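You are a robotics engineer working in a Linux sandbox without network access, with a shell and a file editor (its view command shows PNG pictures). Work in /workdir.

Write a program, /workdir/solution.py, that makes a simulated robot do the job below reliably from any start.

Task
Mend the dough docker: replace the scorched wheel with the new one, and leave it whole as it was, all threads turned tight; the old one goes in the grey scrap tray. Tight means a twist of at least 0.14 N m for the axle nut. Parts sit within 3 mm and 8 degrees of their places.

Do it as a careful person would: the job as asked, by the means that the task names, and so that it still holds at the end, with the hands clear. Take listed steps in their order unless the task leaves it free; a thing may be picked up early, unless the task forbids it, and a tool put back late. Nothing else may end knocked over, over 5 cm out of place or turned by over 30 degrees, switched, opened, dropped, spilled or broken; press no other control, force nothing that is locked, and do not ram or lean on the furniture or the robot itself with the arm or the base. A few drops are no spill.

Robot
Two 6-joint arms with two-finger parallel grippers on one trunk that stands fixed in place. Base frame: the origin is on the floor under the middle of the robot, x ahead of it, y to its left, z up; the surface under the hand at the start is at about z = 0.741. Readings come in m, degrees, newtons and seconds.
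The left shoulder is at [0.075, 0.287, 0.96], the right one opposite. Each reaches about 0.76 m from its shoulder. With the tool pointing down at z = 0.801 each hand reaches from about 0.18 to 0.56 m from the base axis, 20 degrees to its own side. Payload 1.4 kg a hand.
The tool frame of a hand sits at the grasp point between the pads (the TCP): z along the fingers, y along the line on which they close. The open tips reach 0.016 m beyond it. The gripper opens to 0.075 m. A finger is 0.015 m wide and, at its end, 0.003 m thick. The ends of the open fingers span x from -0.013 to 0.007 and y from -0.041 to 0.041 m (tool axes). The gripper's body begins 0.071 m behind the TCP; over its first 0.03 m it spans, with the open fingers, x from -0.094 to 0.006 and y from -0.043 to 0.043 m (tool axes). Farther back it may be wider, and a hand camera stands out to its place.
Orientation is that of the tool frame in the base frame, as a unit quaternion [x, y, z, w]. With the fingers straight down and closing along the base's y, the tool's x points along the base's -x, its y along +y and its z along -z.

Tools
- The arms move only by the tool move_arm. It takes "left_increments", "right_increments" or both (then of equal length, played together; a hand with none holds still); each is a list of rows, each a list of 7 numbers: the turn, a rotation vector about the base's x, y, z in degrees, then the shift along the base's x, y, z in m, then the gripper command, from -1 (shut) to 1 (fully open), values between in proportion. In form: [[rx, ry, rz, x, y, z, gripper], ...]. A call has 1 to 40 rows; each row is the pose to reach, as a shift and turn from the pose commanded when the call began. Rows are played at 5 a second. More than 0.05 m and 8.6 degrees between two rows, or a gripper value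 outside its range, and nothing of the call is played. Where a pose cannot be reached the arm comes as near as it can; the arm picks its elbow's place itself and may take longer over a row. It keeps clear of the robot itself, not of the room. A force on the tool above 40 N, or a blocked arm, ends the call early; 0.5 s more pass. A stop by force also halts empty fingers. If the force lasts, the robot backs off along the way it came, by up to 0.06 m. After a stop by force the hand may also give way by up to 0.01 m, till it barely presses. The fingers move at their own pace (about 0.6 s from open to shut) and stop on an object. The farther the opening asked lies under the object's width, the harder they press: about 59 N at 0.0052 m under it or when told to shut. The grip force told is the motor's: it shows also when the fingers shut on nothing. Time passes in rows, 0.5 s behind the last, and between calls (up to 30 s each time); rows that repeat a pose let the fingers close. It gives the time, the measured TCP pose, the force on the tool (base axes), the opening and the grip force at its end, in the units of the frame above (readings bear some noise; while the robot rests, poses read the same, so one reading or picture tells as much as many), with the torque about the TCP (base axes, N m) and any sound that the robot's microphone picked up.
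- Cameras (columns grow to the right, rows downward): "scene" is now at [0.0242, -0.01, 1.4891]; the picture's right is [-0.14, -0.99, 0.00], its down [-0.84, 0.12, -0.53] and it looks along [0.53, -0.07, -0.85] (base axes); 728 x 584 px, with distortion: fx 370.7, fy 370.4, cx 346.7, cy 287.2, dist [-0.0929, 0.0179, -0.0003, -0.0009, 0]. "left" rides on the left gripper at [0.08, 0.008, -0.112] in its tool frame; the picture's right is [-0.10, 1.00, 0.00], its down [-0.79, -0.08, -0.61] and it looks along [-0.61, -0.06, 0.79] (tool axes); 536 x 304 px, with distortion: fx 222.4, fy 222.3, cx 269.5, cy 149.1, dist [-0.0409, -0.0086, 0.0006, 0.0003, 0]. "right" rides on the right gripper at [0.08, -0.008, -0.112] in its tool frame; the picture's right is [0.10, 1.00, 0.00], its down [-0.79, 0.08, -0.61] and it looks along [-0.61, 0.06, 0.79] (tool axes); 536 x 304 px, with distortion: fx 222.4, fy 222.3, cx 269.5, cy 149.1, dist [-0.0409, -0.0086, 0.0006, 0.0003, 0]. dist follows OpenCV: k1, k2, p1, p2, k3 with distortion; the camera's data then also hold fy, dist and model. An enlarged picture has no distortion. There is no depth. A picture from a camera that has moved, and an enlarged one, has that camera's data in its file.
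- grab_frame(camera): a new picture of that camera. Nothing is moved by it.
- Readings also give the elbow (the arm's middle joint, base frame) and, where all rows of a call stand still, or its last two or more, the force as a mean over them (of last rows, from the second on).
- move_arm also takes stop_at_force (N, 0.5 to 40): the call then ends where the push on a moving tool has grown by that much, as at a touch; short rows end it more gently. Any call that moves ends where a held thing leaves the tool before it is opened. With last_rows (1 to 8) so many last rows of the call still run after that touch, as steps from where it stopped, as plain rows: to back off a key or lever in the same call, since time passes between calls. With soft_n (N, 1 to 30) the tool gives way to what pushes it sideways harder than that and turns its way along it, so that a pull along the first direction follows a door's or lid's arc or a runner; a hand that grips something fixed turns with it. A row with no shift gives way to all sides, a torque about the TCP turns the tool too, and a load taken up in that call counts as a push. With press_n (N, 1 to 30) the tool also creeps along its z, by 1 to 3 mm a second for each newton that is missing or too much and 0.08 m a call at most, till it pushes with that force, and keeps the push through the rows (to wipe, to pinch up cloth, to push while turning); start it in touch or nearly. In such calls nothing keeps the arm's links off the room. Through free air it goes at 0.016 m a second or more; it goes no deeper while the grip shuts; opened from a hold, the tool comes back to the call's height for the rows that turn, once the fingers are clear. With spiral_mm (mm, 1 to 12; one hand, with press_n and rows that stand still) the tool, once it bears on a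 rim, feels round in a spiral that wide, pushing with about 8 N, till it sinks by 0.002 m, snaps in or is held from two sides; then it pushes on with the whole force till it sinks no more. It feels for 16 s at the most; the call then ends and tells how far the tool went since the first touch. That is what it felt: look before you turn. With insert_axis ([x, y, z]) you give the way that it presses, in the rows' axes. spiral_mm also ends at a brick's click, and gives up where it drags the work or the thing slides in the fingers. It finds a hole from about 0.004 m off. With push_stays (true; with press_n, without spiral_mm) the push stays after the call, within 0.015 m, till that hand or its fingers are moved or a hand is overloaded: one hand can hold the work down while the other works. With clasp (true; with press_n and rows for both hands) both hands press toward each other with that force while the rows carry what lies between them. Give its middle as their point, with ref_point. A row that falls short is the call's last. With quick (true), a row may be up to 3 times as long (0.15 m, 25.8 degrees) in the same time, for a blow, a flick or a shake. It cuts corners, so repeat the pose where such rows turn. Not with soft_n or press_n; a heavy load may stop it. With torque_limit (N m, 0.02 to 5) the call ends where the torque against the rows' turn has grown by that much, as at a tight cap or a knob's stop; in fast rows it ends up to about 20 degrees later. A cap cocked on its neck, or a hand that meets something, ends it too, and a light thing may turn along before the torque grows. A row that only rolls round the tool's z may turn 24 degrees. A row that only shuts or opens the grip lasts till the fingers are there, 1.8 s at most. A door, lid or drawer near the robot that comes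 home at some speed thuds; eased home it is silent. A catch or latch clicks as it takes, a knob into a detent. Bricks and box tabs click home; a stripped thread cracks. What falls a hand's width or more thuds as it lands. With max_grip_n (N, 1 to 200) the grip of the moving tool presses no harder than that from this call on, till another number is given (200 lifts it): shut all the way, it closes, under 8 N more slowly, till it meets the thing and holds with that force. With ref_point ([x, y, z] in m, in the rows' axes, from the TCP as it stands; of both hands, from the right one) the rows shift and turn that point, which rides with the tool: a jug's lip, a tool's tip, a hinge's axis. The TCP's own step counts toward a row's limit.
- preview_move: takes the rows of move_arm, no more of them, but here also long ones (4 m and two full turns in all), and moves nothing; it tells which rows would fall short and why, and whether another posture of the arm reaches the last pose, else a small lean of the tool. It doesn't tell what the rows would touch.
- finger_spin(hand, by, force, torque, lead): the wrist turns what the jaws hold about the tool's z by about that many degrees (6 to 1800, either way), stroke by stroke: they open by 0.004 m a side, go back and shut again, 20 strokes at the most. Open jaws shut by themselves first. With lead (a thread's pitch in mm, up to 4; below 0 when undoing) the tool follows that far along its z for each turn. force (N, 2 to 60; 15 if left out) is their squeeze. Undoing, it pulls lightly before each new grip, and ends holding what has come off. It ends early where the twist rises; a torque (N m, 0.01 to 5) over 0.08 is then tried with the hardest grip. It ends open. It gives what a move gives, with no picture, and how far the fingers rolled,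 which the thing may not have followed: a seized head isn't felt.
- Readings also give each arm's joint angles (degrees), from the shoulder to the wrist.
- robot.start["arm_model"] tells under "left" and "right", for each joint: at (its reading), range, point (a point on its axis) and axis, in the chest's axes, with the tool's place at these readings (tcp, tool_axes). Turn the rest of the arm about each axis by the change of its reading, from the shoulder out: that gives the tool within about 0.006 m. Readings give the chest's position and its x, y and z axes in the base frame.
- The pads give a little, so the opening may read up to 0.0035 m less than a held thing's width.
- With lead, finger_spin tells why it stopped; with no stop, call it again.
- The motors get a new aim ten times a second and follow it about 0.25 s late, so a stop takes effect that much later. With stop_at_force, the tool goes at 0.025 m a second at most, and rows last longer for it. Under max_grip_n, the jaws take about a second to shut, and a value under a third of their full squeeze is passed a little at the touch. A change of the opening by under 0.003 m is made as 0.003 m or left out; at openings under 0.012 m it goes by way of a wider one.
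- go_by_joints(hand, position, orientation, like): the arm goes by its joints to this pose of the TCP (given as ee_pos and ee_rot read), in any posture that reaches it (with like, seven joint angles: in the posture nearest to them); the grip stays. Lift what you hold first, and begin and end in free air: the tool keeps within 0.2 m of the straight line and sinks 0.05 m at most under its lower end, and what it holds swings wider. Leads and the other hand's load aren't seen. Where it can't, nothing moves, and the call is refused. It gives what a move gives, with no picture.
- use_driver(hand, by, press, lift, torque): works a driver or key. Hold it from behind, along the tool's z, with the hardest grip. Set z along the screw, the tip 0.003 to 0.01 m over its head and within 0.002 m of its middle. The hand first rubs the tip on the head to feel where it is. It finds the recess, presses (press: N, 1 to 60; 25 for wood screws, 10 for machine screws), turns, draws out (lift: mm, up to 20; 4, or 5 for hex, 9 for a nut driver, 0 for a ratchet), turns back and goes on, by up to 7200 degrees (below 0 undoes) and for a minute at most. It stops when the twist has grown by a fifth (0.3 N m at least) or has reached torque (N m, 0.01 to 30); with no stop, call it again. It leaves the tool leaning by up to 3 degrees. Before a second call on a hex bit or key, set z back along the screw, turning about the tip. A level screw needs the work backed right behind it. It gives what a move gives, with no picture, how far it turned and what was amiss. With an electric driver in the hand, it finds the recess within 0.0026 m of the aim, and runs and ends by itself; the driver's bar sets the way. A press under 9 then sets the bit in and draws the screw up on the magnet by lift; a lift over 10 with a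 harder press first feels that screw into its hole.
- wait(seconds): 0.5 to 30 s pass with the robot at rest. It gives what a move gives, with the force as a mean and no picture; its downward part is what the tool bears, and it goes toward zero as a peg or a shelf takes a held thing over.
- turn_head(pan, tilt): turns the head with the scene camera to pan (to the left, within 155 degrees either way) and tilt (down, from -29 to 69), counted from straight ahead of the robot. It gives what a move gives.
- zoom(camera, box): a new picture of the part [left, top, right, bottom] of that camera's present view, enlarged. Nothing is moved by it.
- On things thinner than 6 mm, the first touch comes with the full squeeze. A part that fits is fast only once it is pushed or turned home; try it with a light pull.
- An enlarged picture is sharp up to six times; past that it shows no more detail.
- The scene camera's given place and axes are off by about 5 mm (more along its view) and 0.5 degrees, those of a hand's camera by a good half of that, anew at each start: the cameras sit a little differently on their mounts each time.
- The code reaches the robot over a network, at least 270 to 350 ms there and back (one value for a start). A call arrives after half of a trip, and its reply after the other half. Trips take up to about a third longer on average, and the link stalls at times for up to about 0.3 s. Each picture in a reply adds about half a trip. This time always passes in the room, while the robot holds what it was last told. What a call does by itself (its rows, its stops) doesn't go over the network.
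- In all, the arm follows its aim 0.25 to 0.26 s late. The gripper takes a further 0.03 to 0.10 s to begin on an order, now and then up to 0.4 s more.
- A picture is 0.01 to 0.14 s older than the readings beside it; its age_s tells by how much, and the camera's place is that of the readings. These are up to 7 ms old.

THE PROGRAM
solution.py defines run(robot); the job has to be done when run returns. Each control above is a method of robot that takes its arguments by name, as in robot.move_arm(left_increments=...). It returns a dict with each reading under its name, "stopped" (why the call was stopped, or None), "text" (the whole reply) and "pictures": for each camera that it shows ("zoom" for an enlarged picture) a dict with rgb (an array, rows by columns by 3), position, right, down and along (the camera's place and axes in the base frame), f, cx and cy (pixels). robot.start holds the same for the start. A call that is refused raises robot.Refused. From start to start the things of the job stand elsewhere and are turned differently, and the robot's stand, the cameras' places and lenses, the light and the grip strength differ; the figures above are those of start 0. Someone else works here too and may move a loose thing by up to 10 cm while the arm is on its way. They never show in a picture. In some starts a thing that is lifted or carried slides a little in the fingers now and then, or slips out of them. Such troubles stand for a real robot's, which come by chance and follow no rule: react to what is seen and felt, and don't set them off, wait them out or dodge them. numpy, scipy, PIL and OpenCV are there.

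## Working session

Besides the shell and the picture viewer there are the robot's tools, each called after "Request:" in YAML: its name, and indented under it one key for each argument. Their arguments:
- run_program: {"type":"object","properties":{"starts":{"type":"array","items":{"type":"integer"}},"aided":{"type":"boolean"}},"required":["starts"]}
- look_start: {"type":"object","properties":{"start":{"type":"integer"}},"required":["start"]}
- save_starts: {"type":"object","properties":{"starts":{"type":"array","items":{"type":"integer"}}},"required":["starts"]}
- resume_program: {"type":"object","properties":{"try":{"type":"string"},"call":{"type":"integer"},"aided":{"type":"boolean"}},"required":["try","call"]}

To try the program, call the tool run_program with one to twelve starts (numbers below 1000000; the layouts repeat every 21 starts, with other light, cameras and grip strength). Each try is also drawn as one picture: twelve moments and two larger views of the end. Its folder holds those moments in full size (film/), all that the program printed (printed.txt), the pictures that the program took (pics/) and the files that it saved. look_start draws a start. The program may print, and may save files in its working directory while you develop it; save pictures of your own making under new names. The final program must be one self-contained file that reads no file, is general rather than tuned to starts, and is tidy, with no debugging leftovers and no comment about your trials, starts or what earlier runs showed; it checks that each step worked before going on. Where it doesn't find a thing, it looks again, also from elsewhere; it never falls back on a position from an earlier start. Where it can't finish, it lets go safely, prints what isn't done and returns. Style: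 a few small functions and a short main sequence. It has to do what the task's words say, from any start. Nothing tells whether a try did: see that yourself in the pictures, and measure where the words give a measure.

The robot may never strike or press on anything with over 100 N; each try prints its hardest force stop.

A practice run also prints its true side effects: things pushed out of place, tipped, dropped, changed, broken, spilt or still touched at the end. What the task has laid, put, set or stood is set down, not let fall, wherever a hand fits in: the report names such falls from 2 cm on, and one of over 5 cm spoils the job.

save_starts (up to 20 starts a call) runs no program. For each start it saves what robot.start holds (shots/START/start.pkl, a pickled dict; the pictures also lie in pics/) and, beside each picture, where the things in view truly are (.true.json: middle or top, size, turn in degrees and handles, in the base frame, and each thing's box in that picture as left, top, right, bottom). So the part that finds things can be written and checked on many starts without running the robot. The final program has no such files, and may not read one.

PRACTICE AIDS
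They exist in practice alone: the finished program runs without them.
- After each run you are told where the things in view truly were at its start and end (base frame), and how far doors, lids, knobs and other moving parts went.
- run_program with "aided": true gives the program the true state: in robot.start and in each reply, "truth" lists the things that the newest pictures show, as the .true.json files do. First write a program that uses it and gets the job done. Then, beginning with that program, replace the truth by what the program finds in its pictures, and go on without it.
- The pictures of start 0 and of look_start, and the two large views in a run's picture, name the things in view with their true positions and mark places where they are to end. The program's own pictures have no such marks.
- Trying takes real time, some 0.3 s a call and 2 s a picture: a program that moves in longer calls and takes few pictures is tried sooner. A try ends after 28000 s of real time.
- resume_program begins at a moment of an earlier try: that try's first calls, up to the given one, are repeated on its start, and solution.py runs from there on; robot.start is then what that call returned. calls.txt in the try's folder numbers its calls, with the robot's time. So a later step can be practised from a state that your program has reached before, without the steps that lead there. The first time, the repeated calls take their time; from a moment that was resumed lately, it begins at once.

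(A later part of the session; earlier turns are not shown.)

View /tmp/m.png

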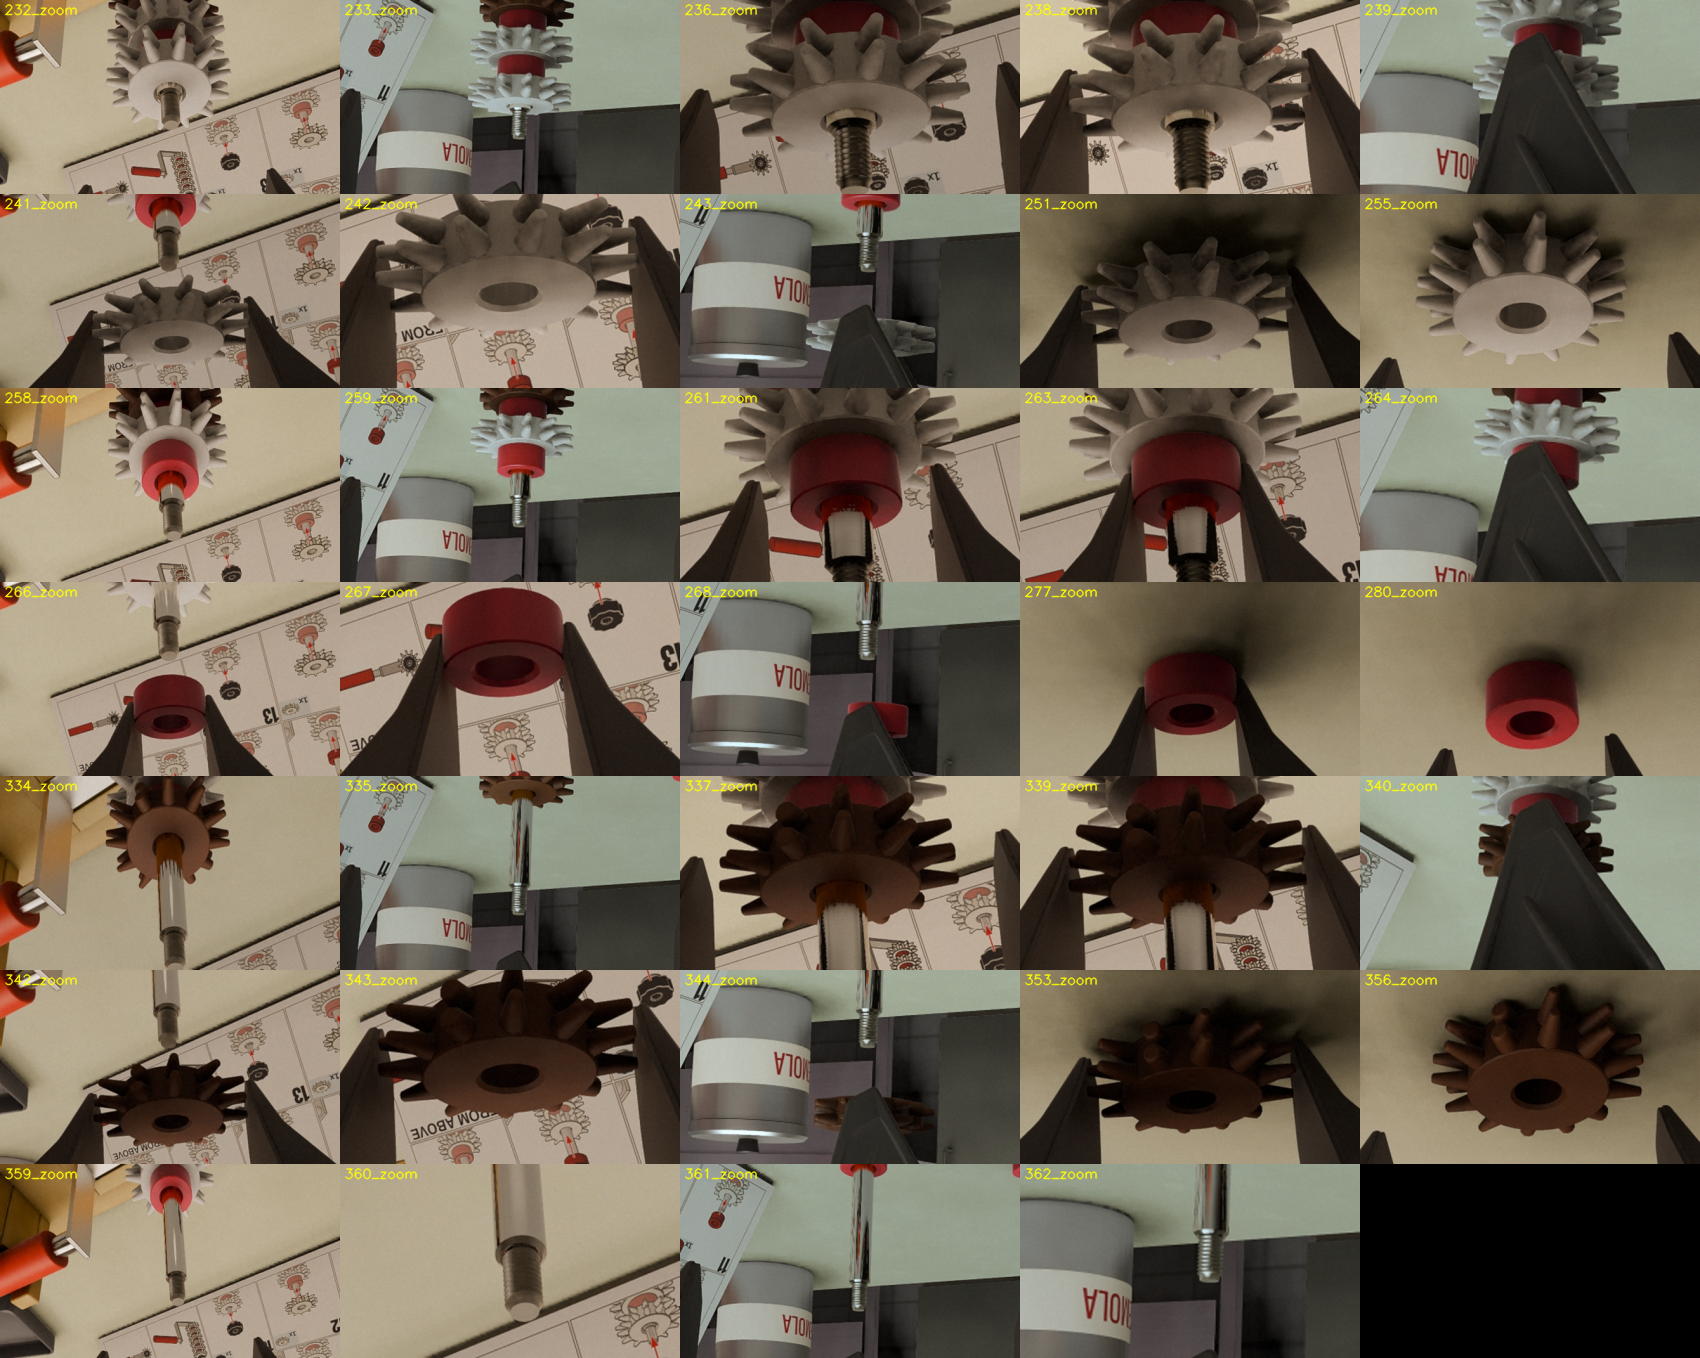

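```bash
cd /workdir; ls; ls dev runs; wc -l dev/*.py; cat dev/kin.py dev/util.py dev/mont.py
```

```text
dev
pics
runs
shots
solution.py
start0
dev:
cal.py
e1.py
e2.py
e3.py
e3c.py
e4.py
kin.py
lib0.py
mont.py
reach.py
res1.py
t1.py
t2.py
t3.py
util.py
vis0.py

runs:
002_start1
003_start1
004_start1
005_start1
006_start1
007_start1
008_start1
   62 dev/cal.py
   22 dev/e1.py
   41 dev/e2.py
   10 dev/e3.py
   43 dev/e3c.py
   34 dev/e4.py
   58 dev/kin.py
   56 dev/lib0.py
   14 dev/mont.py
   24 dev/reach.py
   13 dev/res1.py
   17 dev/t1.py
   59 dev/t2.py
   14 dev/t3.py
   17 dev/util.py
  172 dev/vis0.py
  656 total
import numpy as np, pickle, json
from scipy.spatial.transform import Rotation as Rot
from scipy.optimize import least_squares
class Chain:
    def __init__(s,start,hand):
        m=start['arm_model'][hand]; k=[0,1,3,4,5,6]
        C=np.array(start['chest axes']).T; c=np.array(start['chest position'])
        s.at=np.radians(np.array(m['at'])[k]); s.rng=np.radians(np.array(m['range'])[k])
        s.pt=np.array(m['point'])[k]@C.T+c; s.ax=np.array(m['axis'])[k]@C.T
        s.ax/=np.linalg.norm(s.ax,axis=1)[:,None]
        s.tcp=C@np.array(m['tcp'])+c; s.R=Rot.from_matrix(C@np.array(m['tool_axes']).T).as_matrix()
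    def fk(s,q,full=False):
        R=np.eye(3);t=np.zeros(3);P=[];A=[]
        for i in range(6):
            P.append(R@s.pt[i]+t);A.append(R@s.ax[i])
            Ri=Rot.from_rotvec(s.ax[i]*(q[i]-s.at[i])).as_matrix()
            t=t+R@(s.pt[i]-Ri@s.pt[i]);R=R@Ri
        if full: return R@s.tcp+t,R@s.R,np.array(P),np.array(A)
        return R@s.tcp+t,R@s.R
    def ik(s,p,R,q0=None,margin=0):
        q=s.at.copy() if q0 is None else q0.copy()
        lo=s.rng[:,0]+np.radians(margin);hi=s.rng[:,1]-np.radians(margin)
        for it in range(60):
            pp,RR,P,A=s.fk(q,True)
            e=np.r_[p-pp,0.2*Rot.from_matrix(R@RR.T).as_rotvec()]
            if np.linalg.norm(e)<1e-5:break
            J=np.vstack([np.cross(A,pp-P).T,0.2*A.T])
            dq=J.T@np.linalg.solve(J@J.T+1e-4*np.eye(6),e)
            dq*=min(1,0.4/np.abs(dq).max())
            q=np.clip(q+dq,lo,hi)
        return q,np.linalg.norm(e)
def tool(yaw,pitch=0):
    # yaw: heading of tool -x (deg); pitch: fingers lean outward along heading
    R0=np.array([[-1,0,0],[0,1,0],[0,0,-1.]])
    return Rot.from_euler('z',yaw,degrees=True).as_matrix()@Rot.from_euler('y',-pitch,degrees=True).as_matrix()@R0
def load(s):
    d=pickle.load(open(f'/workdir/shots/{s}/start.pkl','rb'))
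    T={}
    for c in ['scene','left','right']:
        for t in json.load(open(f'/workdir/shots/{s}/pics/000_{c}.true.json'))['things']:
            T[t['name']]=t
    return d,T
if __name__=='__main__':
    d,T=load(1)
    for h in('left','right'):
        c=Chain(d,h)
        p,R,P,A=c.fk(np.radians([0,0,90,90,90,0]),True)
        print(np.round(P,4),np.round(A,3),p,np.round(R,3),sep='\n')
    for s in range(20):
        d,T=load(s); n=np.array(T['axle nut']['centre'])
        for h in('left','right'):
            c=Chain(d,h); v=n-c.pt[0]; az=np.degrees(np.arctan2(v[1],v[0]))
            out=[]
            for dz in (0.012,0.035):
                ok=[r for r in range(-120,121,10) if c.ik(n+[0,0,dz],tool(az+r))[1]<1e-3]
                out.append(''.join('#' if r in ok else '.' for r in range(-120,121,10)))
            pm=next((p for p in range(0,90,2) if c.ik(n+[0,0,0.035],tool(az,p))[1]<1e-3),None)
            print(s,h[0],'r=%.3f'%np.hypot(*v[:2]),*out,'min pitch',pm)
import cv2,json,numpy as np,pickle,glob
def loadpic(f):
    f=f.replace('.png','')
    p=json.load(open(f+'.json'))
    for k in('position','right','down','along','dist'):
        if k in p:p[k]=np.array(p[k],float)
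    p['rgb']=cv2.imread(f+'.png')[:,:,::-1].copy();return p
def proj(p,X):
    d=np.asarray(X)-p['position'];z=d@p['along'];x=d@p['right']/z;y=d@p['down']/z
    if 'dist' in p:
        k1,k2,p1,p2,k3=p['dist'];r=x*x+y*y;s=1+k1*r+k2*r*r+k3*r**3
        x,y=x*s+2*p1*x*y+p2*(r+2*x*x),y*s+p1*(r+2*y*y)+2*p2*x*y
    return np.stack([p['f']*x+p['cx'],p.get('fy',p['f'])*y+p['cy']],-1)
def rect(p,c,half,res):
    g=np.arange(-half,half,res);X,Y=np.meshgrid(g,g)
    uv=proj(p,np.stack([c[0]-Y,c[1]-X,c[2]+0*X],-1)).astype(np.float32)
    return cv2.remap(p['rgb'],uv[...,0],uv[...,1],cv2.INTER_CUBIC)
import sys,cv2,numpy as np
def mont(ims,cols,w,out='/tmp/m.png',labels=None):
    ims=[cv2.resize(i,(w,int(i.shape[0]*w/i.shape[1])),interpolation=cv2.INTER_AREA) for i in ims]
    if labels:
        for i,l in zip(ims,labels): cv2.putText(i,str(l),(4,14),0,0.45,(0,255,255),1,cv2.LINE_AA)
    rows=[]
    for k in range(0,len(ims),cols):
        r=ims[k:k+cols];h=max(i.shape[0] for i in r)
        r=[np.pad(i,((0,h-i.shape[0]),(0,0),(0,0))) for i in r]+[np.zeros((h,w,3),np.uint8)]*(cols-len(r))
        rows.append(np.hstack(r))
    cv2.imwrite(out,np.vstack(rows))
if __name__=='__main__':
    f=sys.argv[3:]
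    mont([cv2.imread(x) for x in f],int(sys.argv[1]),int(sys.argv[2]),labels=[x.split('/')[-1][:-4] for x in f])
```

```bash
cd /workdir/dev; cat vis0.py lib0.py
```

```text
import cv2, numpy as np
from scipy.spatial.transform import Rotation as Rot
MM=1e-3
UP=np.array([0,0,1.])
def unit(v): return v/np.linalg.norm(v,axis=-1,keepdims=True)
def rm(v): return Rot.from_rotvec(np.radians(v)).as_matrix()
def rv(R): return np.degrees(Rot.from_matrix(R).as_rotvec())
# shapes in mm about own middle
SHAPES={
 'wheel':dict(solid=[(6,18,-6,6)],rings=[(17.8,5.9),(17.8,-5.9),(7,6),(6,5)],sides=[(18,-6,6)],fold=12,spikes=True),
 'spacer':dict(solid=[(6,12.5,-6,6)],rings=[(12.3,5.9),(12.3,-5.9),(7,6),(6,5)],sides=[(12.5,-6,6)],fold=0),
 'nut':dict(solid=[(4.5,14.5,-3,9),(4.5,8,-9,-3)],rings=[(5.4,9),(8,-9)],lobes=[9,-3],sides=[(15.5,-3,9),(8,-9,-3)],fold=10),
 'axle':dict(solid=[(0,5,-150,-14),(0,4,-14,0)],rings=[(3.1,0),(5,-15)],sides=[(5,-150,-15),(4,-14,-1)],fold=0),
}
SPIKE=dict(z=3.0,r0=18.,r1=26.8,w0=2.6,w1=1.1)
LOBE=[15.1,0.7]
class Part:
    def __init__(s,kind,p,R=None): s.kind=kind;s.p=np.array(p,float);s.R=np.eye(3) if R is None else R
    def moved(s,d=0,dR=np.eye(3),about=None):
        about=s.p if about is None else about
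        return Part(s.kind,about+dR@(s.p-about)+d,dR@s.R)
    def inside(s,X):
        sh=SHAPES[s.kind];x,y,z=np.moveaxis((X-s.p)@s.R/MM,-1,0);r=np.hypot(x,y);hit=np.zeros(r.shape,bool)
        for a,b,lo,hi in sh['solid']: hit|=(r>a+.2)&(r<b-.3)&(z>lo+.2)&(z<hi-.2)
        if sh.get('spikes'):
            a=(np.arctan2(y,x)+np.pi/12)%(np.pi/6)-np.pi/12;u=r*np.cos(a);k=SPIKE
            w=k['w0']+(u-k['r0'])*(k['w1']-k['w0'])/(k['r1']-k['r0'])
            hit|=(u>17)&(u<k['r1']-.2)&(np.hypot(r*np.sin(a),np.abs(z)-k['z'])<w-.25)
        return hit
    def outline(s,eye):
        sh=SHAPES[s.kind];e=(eye-s.p)@s.R/MM;P=[];T=[];G=[]
        def ring(r,z,lobe=0,g=''):
            a=np.linspace(0,2*np.pi,int(r*5),endpoint=False)
            u=np.c_[np.cos(a),np.sin(a),0*a];v=np.c_[-np.sin(a),np.cos(a),0*a]
            rr=r+lobe*np.cos(10*a);P.append(u*rr[:,None]+z*UP);T.append(v*rr[:,None]-u*(10*lobe*np.sin(10*a))[:,None]);G.extend([g]*len(a))
        def cone(a,b,ra,rb,g=''):
            n=max(2,int(np.linalg.norm(b-a)/1.3));t=((np.arange(n)+.5)/n)[:,None];ax=unit(b-a);v=e-a;h=v@ax;v=v-h*ax;d=np.linalg.norm(v)
            c=(ra+h*(rb-ra)/np.linalg.norm(b-a))/d
            if abs(c)>.9:return
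            for sg in(-1,1):
                u=c*v/d+sg*np.sqrt(1-c*c)*np.cross(ax,v/d);A=a+ra*u;B=b+rb*u
                P.append(A+t*(B-A));T.append(np.tile(B-A,(n,1)));G.extend([g]*n)
        for r,z in sh['rings']:ring(r,z,g=f'ring{r},{z}')
        for z in sh.get('lobes',()):ring(LOBE[0],z,LOBE[1],g=f'lobe{z}')
        for r,lo,hi in sh['sides']:cone(lo*UP,hi*UP,r,r,g=f'side{r}')
        if sh.get('spikes'):
            k=SPIKE
            for a in np.arange(12)*np.pi/6:
                u=np.array([np.cos(a),np.sin(a),0])
                for z in(-k['z'],k['z']):
                    cone(u*k['r0']+z*UP,u*k['r1']+z*UP,k['w0'],k['w1'],g='spike')
                    w=np.cross(u,unit(e));m=np.linalg.norm(w)
                    if m>.5:
                        P.append([u*k['r1']+z*UP+k['w1']*unit(np.cross(w,u))*(-1 if u@e>0 else 1)]);T.append([w]);G.append('tip')
        s.G=np.array(G)
        return s.p+np.vstack(P)*MM@s.R.T,unit(np.vstack(T))@s.R.T
def proj(p,X):
    d=np.asarray(X)-p['position'];z=d@p['along'];x=d@p['right']/z;y=d@p['down']/z
    if 'dist' in p:
        k1,k2,p1,p2,k3=p['dist'];r=x*x+y*y;s=1+k1*r+k2*r*r+k3*r**3
        x,y=x*s+2*p1*x*y+p2*(r+2*x*x),y*s+p1*(r+2*y*y)+2*p2*x*y
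    return np.stack([p['f']*x+p['cx'],p.get('fy',p['f'])*y+p['cy']],-1)
def visible(pic,parts,others=(),groups=False):
    eye=pic['position'];PT=[q.outline(eye) for q in parts]
    P=np.vstack([a for a,b in PT]);T=np.vstack([b for a,b in PT]);G=np.concatenate([np.char.add(q.kind+':',q.G) for q in parts])
    uv=proj(pic,P);h,w=pic['rgb'].shape[:2]
    ok=(uv[:,0]>3)&(uv[:,0]<w-4)&(uv[:,1]>3)&(uv[:,1]<h-4)
    P,T,G=P[ok],T[ok],G[ok]
    X=P[:,None]+unit(eye-P)[:,None]*(np.cumsum(np.linspace(.7,1.8,48))*MM)[:,None]
    ok=np.ones(len(P),bool)
    for q in [*parts,*others]:ok[ok]=~q.inside(X[ok]).any(1)
    return (P[ok],T[ok],G[ok]) if groups else (P[ok],T[ok])
def field(pic,sigma):
    key=('field',round(sigma,1))
    if key not in pic:
        im=cv2.GaussianBlur(np.sqrt(pic['rgb'].astype(np.float32)+4),(0,0),key[1])
        gx=cv2.Sobel(im,-1,1,0)/8;gy=cv2.Sobel(im,-1,0,1)/8
        xx,yy,xy=(gx*gx).sum(2),(gy*gy).sum(2),(gx*gy).sum(2)
        pic[key]=np.dstack([xx-yy,2*xy,xx+yy])
    return pic[key]
def normals(pic,P,T):
    uv=proj(pic,P);t=unit(proj(pic,P+1e-4*T)-uv);return uv,np.c_[-t[:,1],t[:,0]]
def sample(f,uv):
    uv=uv.astype(np.float32);return cv2.remap(f,uv[...,0],uv[...,1],cv2.INTER_LINEAR)
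def agree(pic,sigma):
    f=field(pic,sigma);return f[...,:2]/(f[...,2:]+np.float32(0.12/sigma)**2)
def scale(pic,p): return pic['f']*MM/((p-pic['position'])@pic['along'])
def score(pic,P,T,sigma):
    uv,n=normals(pic,P,T);a=sample(agree(pic,sigma),uv[None])[0]
    return np.mean(a[:,0]*(n[:,0]**2-n[:,1]**2)+a[:,1]*2*n[:,0]*n[:,1])
def search(pic,parts,reach,depth=(0,),others=(),phases=None):
    """slide the outline over the picture"""
    c=parts[0].p;k=scale(pic,c);step=max(1,k*.6);sigma=max(.8,k*.45)
    A=agree(pic,sigma);best=(-1,None)
    fold=SHAPES[parts[0].kind]['fold']
    if phases is None: phases=np.arange(6)*60/fold if fold else [0]
    n=int(reach/MM*k/step);A=cv2.resize(A,None,fx=1/step,fy=1/step,interpolation=cv2.INTER_AREA)
    A=np.pad(A,((n+2,n+2),(n+2,n+2),(0,0)));view=unit(c-pic['position'])
    for ph in phases:
        dR=rm(parts[0].R[:,2]*ph)
        trial=[q.moved(0,dR,c) for q in parts];P,T=visible(pic,trial,others)
        if len(P)<10:continue
        for dz in depth:
            uv,nn=normals(pic,P+view*dz,T);ij=np.round((uv+.5)/step-.5).astype(int)
            ok=(ij>=0).all(1)&(ij[:,0]<A.shape[1]-2*n-4)&(ij[:,1]<A.shape[0]-2*n-4);ij,nn=ij[ok],nn[ok]
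            lo=ij.min(0);sz=ij.max(0)-lo+1;K=np.zeros((sz[1],sz[0],2),np.float32)
            np.add.at(K,(ij[:,1]-lo[1],ij[:,0]-lo[0]),np.c_[nn[:,0]**2-nn[:,1]**2,2*nn[:,0]*nn[:,1]])
            S=cv2.matchTemplate(A[lo[1]+2:lo[1]+2+sz[1]+2*n,lo[0]+2:lo[0]+2+sz[0]+2*n],K,cv2.TM_CCORR)/len(P)
            _,s,_,(i,j)=cv2.minMaxLoc(S)
            if s>best[0]:
                d=view*dz+((i-n)*pic['right']+(j-n)*pic['down'])*step*MM/scale(pic,c+view*dz)
                best=(s,[q.moved(d) for q in trial])
    return best
def snap(pic,P,T,width,sigma):
    uv,n=normals(pic,P,T);s=np.arange(-width,width+.01,.5)
    f=sample(field(pic,sigma),uv[:,None]+n[:,None]*s[None,:,None])
    g=f[...,0]*(n[:,:1]**2-n[:,1:]**2)+f[...,1]*2*n[:,:1]*n[:,1:]
    g=np.sqrt(np.maximum(g,0));peak=np.zeros_like(g);mid=g[:,1:-1]
    peak[:,1:-1]=np.where((mid>=g[:,:-2])&(mid>g[:,2:]),mid/(mid+.15/sigma),0)*np.exp(-(s[1:-1]/width)**2)
    i=peak.argmax(1).clip(1,len(s)-2);r=np.arange(len(i));a,b,c=g[r,i-1],g[r,i],g[r,i+1]
    off=s[i]+.25*(a-c)/np.minimum(a-2*b+c,-1e-9)*(peak[r,i]>0)
    return uv,n,off,peak[r,i]
def refine(pics,parts,others=(),tilt_sd=5.,spin_sd=30.,pos_sd=(10,10,10),widths=(1.8,1.4,1.0,.8,.6,.5,.5),info=None):
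    pics=pics if isinstance(pics,list) else [pics]
    c0=parts[0].p.copy();R0=parts[0].R.copy()
    for wd in widths:
        c=parts[0].p;H=np.diag(np.r_[1/np.array(pos_sd,float)**2,[1/tilt_sd**2]*2,1/spin_sd**2]);R=parts[0].R
        b=-H@np.r_[(c-c0)/MM,R.T@rv(R@R0.T)];q=[]
        for pic in pics:
            k=scale(pic,c);P,T=visible(pic,parts,others);sigma=max(.8,k*wd*.3)
            uv,n,off,w=snap(pic,P,T,max(2,wd*k),sigma)
            D=[np.tile(e*MM,(len(P),1)) for e in np.eye(3)]+[np.cross(e,P-c)*np.pi/180 for e in R.T]
            J=np.stack([((proj(pic,P+d*.01)-uv)*n).sum(1)*100 for d in D],1)
            q.append((J,off,w,max(.5,.22*wd*k)))
        x=np.zeros(6)
        for _ in range(4):
            HH=H.copy();bb=b.copy()
            for J,off,w,sd in q:
                ww=w/(1+((off-J@x)/sd)**2)**2/(sd*sd*4);HH+=J.T@(J*ww[:,None]);bb+=J.T@(ww*off)
            x=np.linalg.solve(HH,bb)
        parts=[p.moved(x[:3]*MM,rm(R@x[3:]),c) for p in parts]
    fit=np.mean([np.mean((w>.25)&(np.abs(off-J@x)<max(.8,1.5*sd))) for J,off,w,sd in q])
    if info is not None: info['sd']=np.sqrt(np.diag(np.linalg.inv(HH)))
    return fit,parts
def draw(pic,parts,others=(),z=2):
    im=cv2.resize(pic['rgb'][:,:,::-1],None,fx=z,fy=z,interpolation=cv2.INTER_CUBIC)
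    P,T=visible(pic,parts,others)
    for u in (proj(pic,P)+.5)*z-.5: cv2.circle(im,tuple(int(x*16) for x in u),12,(0,255,0),-1,cv2.LINE_AA,4)
    return im
PITCH=0.0238
def stack(top,n=3,R=np.eye(3)):
    out=[]
    for i in range(n):
        out+= [Part('wheel',top-R[:,2]*PITCH*i,R),Part('spacer',top-R[:,2]*PITCH*(i+.5),R)]
    return out
FINGER=np.array([[-21,0,-4],[-16.9,0,3.8],[-5.6,0,16],[6,0,16],[6,2.7,16],[5.7,7.3,-9]])
class Fingers(Part):
    def __init__(s,gap,p,R): s.kind='fingers';s.gap=gap;s.p=np.array(p,float);s.R=R
    def moved(s,d=0,dR=np.eye(3),about=None):
        q=Part.moved(s,d,dR,about);return Fingers(s.gap,q.p,q.R)
    def inside(s,X):
        x,y,z=np.moveaxis((X-s.p)@s.R/MM,-1,0);y=np.abs(y)-s.gap/MM/2
        return (y>.3)&(y<2.4+.18*(16-z)+.5*np.maximum(-10-z,0))&(z<15.7)&(x<5.7)&(x>-5.3-np.minimum(.92*(16-z),4.6+.55*(16-z)))
    def outline(s,eye):
        P=[];T=[]
        for sg in(-1,1):
            V=(FINGER+[0,s.gap/MM/2,0])*[1,sg,1]
            for a,b in zip(V,V[1:]):
                n=int(np.linalg.norm(b-a)/.6);P.append(a+(np.arange(n)[:,None]+.5)/n*(b-a));T.append(np.tile(b-a,(n,1)))
        s.G=np.array(['f']*sum(map(len,P)))
        return s.p+np.vstack(P)*MM@s.R.T,unit(np.vstack(T))@s.R.T
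SHAPES['fingers']=dict(fold=0)
import numpy as np, pickle
from scipy.spatial.transform import Rotation as Rot
np.set_printoptions(precision=4,suppress=True,linewidth=200)
def tool(yaw,pitch=0):
    R0=np.array([[-1,0,0],[0,1,0],[0,0,-1.]])
    return Rot.from_euler('z',yaw,degrees=True).as_matrix()@Rot.from_euler('y',-pitch,degrees=True).as_matrix()@R0
def rv(R): return np.degrees(Rot.from_matrix(R).as_rotvec())
def rm(v): return Rot.from_rotvec(np.radians(v)).as_matrix()
LOG=[]
def log(tag,r,**k):
    LOG.append(dict(tag=tag,r={a:b for a,b in r.items() if a!='pictures'},pics={c:{a:b for a,b in p.items() if a!='rgb'} for c,p in r.get('pictures',{}).items()},**k))
    pickle.dump(LOG,open('log.pkl','wb'))
class Arm:
    def __init__(s,robot,h):
        s.robot=robot;s.h=h;s.read(robot.start);s.cp=s.p.copy();s.cR=s.R.copy();s.g=min(1,robot.start[h+'_width']/0.0375-1)
    def read(s,r):
        s.r=r;s.p=np.array(r[s.h+'_ee_pos']);s.R=Rot.from_quat(r[s.h+'_ee_rot']).as_matrix();s.w=r[s.h+'_width'];s.F=np.array(r[s.h+'_ft_force']);s.M=np.array(r[s.h+'_moment'])
    def to(s,p=None,R=None,g=None,step=0.025,astep=6,hold=0,tag='',**kw):
        p=s.cp if p is None else np.array(p);R=s.cR if R is None else R
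        if g is not None:s.g=g
        d=p-s.cp;w=rv(R@s.cR.T)
        n=int(min(40-hold,max(1,np.ceil(np.linalg.norm(d)/step),np.ceil(np.linalg.norm(w)/astep))))
        rows=[[*(w*(i+1)/n),*(d*(i+1)/n),s.g] for i in range(n)];rows+=[rows[-1]]*hold
        r=s.robot.move_arm(**{s.h+'_increments':[[float(x) for x in q] for q in rows]},**kw)
        s.cp=p.copy();s.cR=R;s.read(r);s.show(tag);log('move',r,cp=s.cp,cR=s.cR,h=s.h);return r
    def show(s,tag=''):
        print(tag,s.h[0],'t=%.1f'%s.r['clock'],'p',s.p,'cmd-p mm',np.round((s.cp-s.p)*1e3,1),'rot',np.round(rv(s.cR@s.R.T),1),'F',s.F,'M',s.M,'w',s.w,s.r[s.h+'_finger_force'],s.r['stopped'] or '')
        ex=[l for l in s.r['text'].split('\n') if "joints allow" not in l and not l.startswith(('clock','left_','right_','chest','head'))]
        if ex:print('     ',ex)
    def settle(s,p,R,n=4,gain=1.0):
        for i in range(n):
            e=p-s.p;w=rv(R@s.R.T)
            if np.linalg.norm(e)<4e-4 and np.linalg.norm(w)<.4:break
            s.to(s.cp+gain*e,rm(gain*w)@s.cR,tag='  settle')
            print('        err',np.round((p-s.p)*1e3,1),np.round(rv(R@s.R.T),1))
def truth(r,name):
    return [t for t in (r['truth']['things'] if isinstance(r['truth'],dict) else r['truth']) if t['name']==name]
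def snap_(robot,cam,box=None):
    r=robot.grab_frame(camera=cam) if box is None else robot.zoom(camera=cam,box=[int(b) for b in box])
    log('pic',r,cam=cam,box=box);return r
import builtins
_out=open('out.txt','w')
def print(*a,**k):
    builtins.print(*a,**k,file=_out,flush=True)
def look(robot,cam,pic0,c,half):
    "zoom round world point c (half = half height in m); pic0 gives the camera data"
    uv=proj(pic0,c);h=half/MM*scale(pic0,c);H,W=pic0['rgb'].shape[:2];w=h*W/H
    b=[max(0,uv[0]-w),max(0,uv[1]-h),min(W,uv[0]+w),min(H,uv[1]+h)]
    return snap_(robot,cam,b)['pictures']['zoom']
def handcam(robot,arm):
    p0=robot.start['pictures'][arm.h];R0=Rot.from_quat(robot.start[arm.h+'_ee_rot']).as_matrix();D=arm.R@R0.T
    q=dict(p0);q['position']=arm.p+D@(p0['position']-robot.start[arm.h+'_ee_pos'])
    for k in('right','down','along'):q[k]=D@p0[k]
    return q
def tr(r,*names):
    return [(t['name'][:8],t['centre'],t['yaw'],t['tilt']) for t in r['truth'] if t['name'] in names]
```

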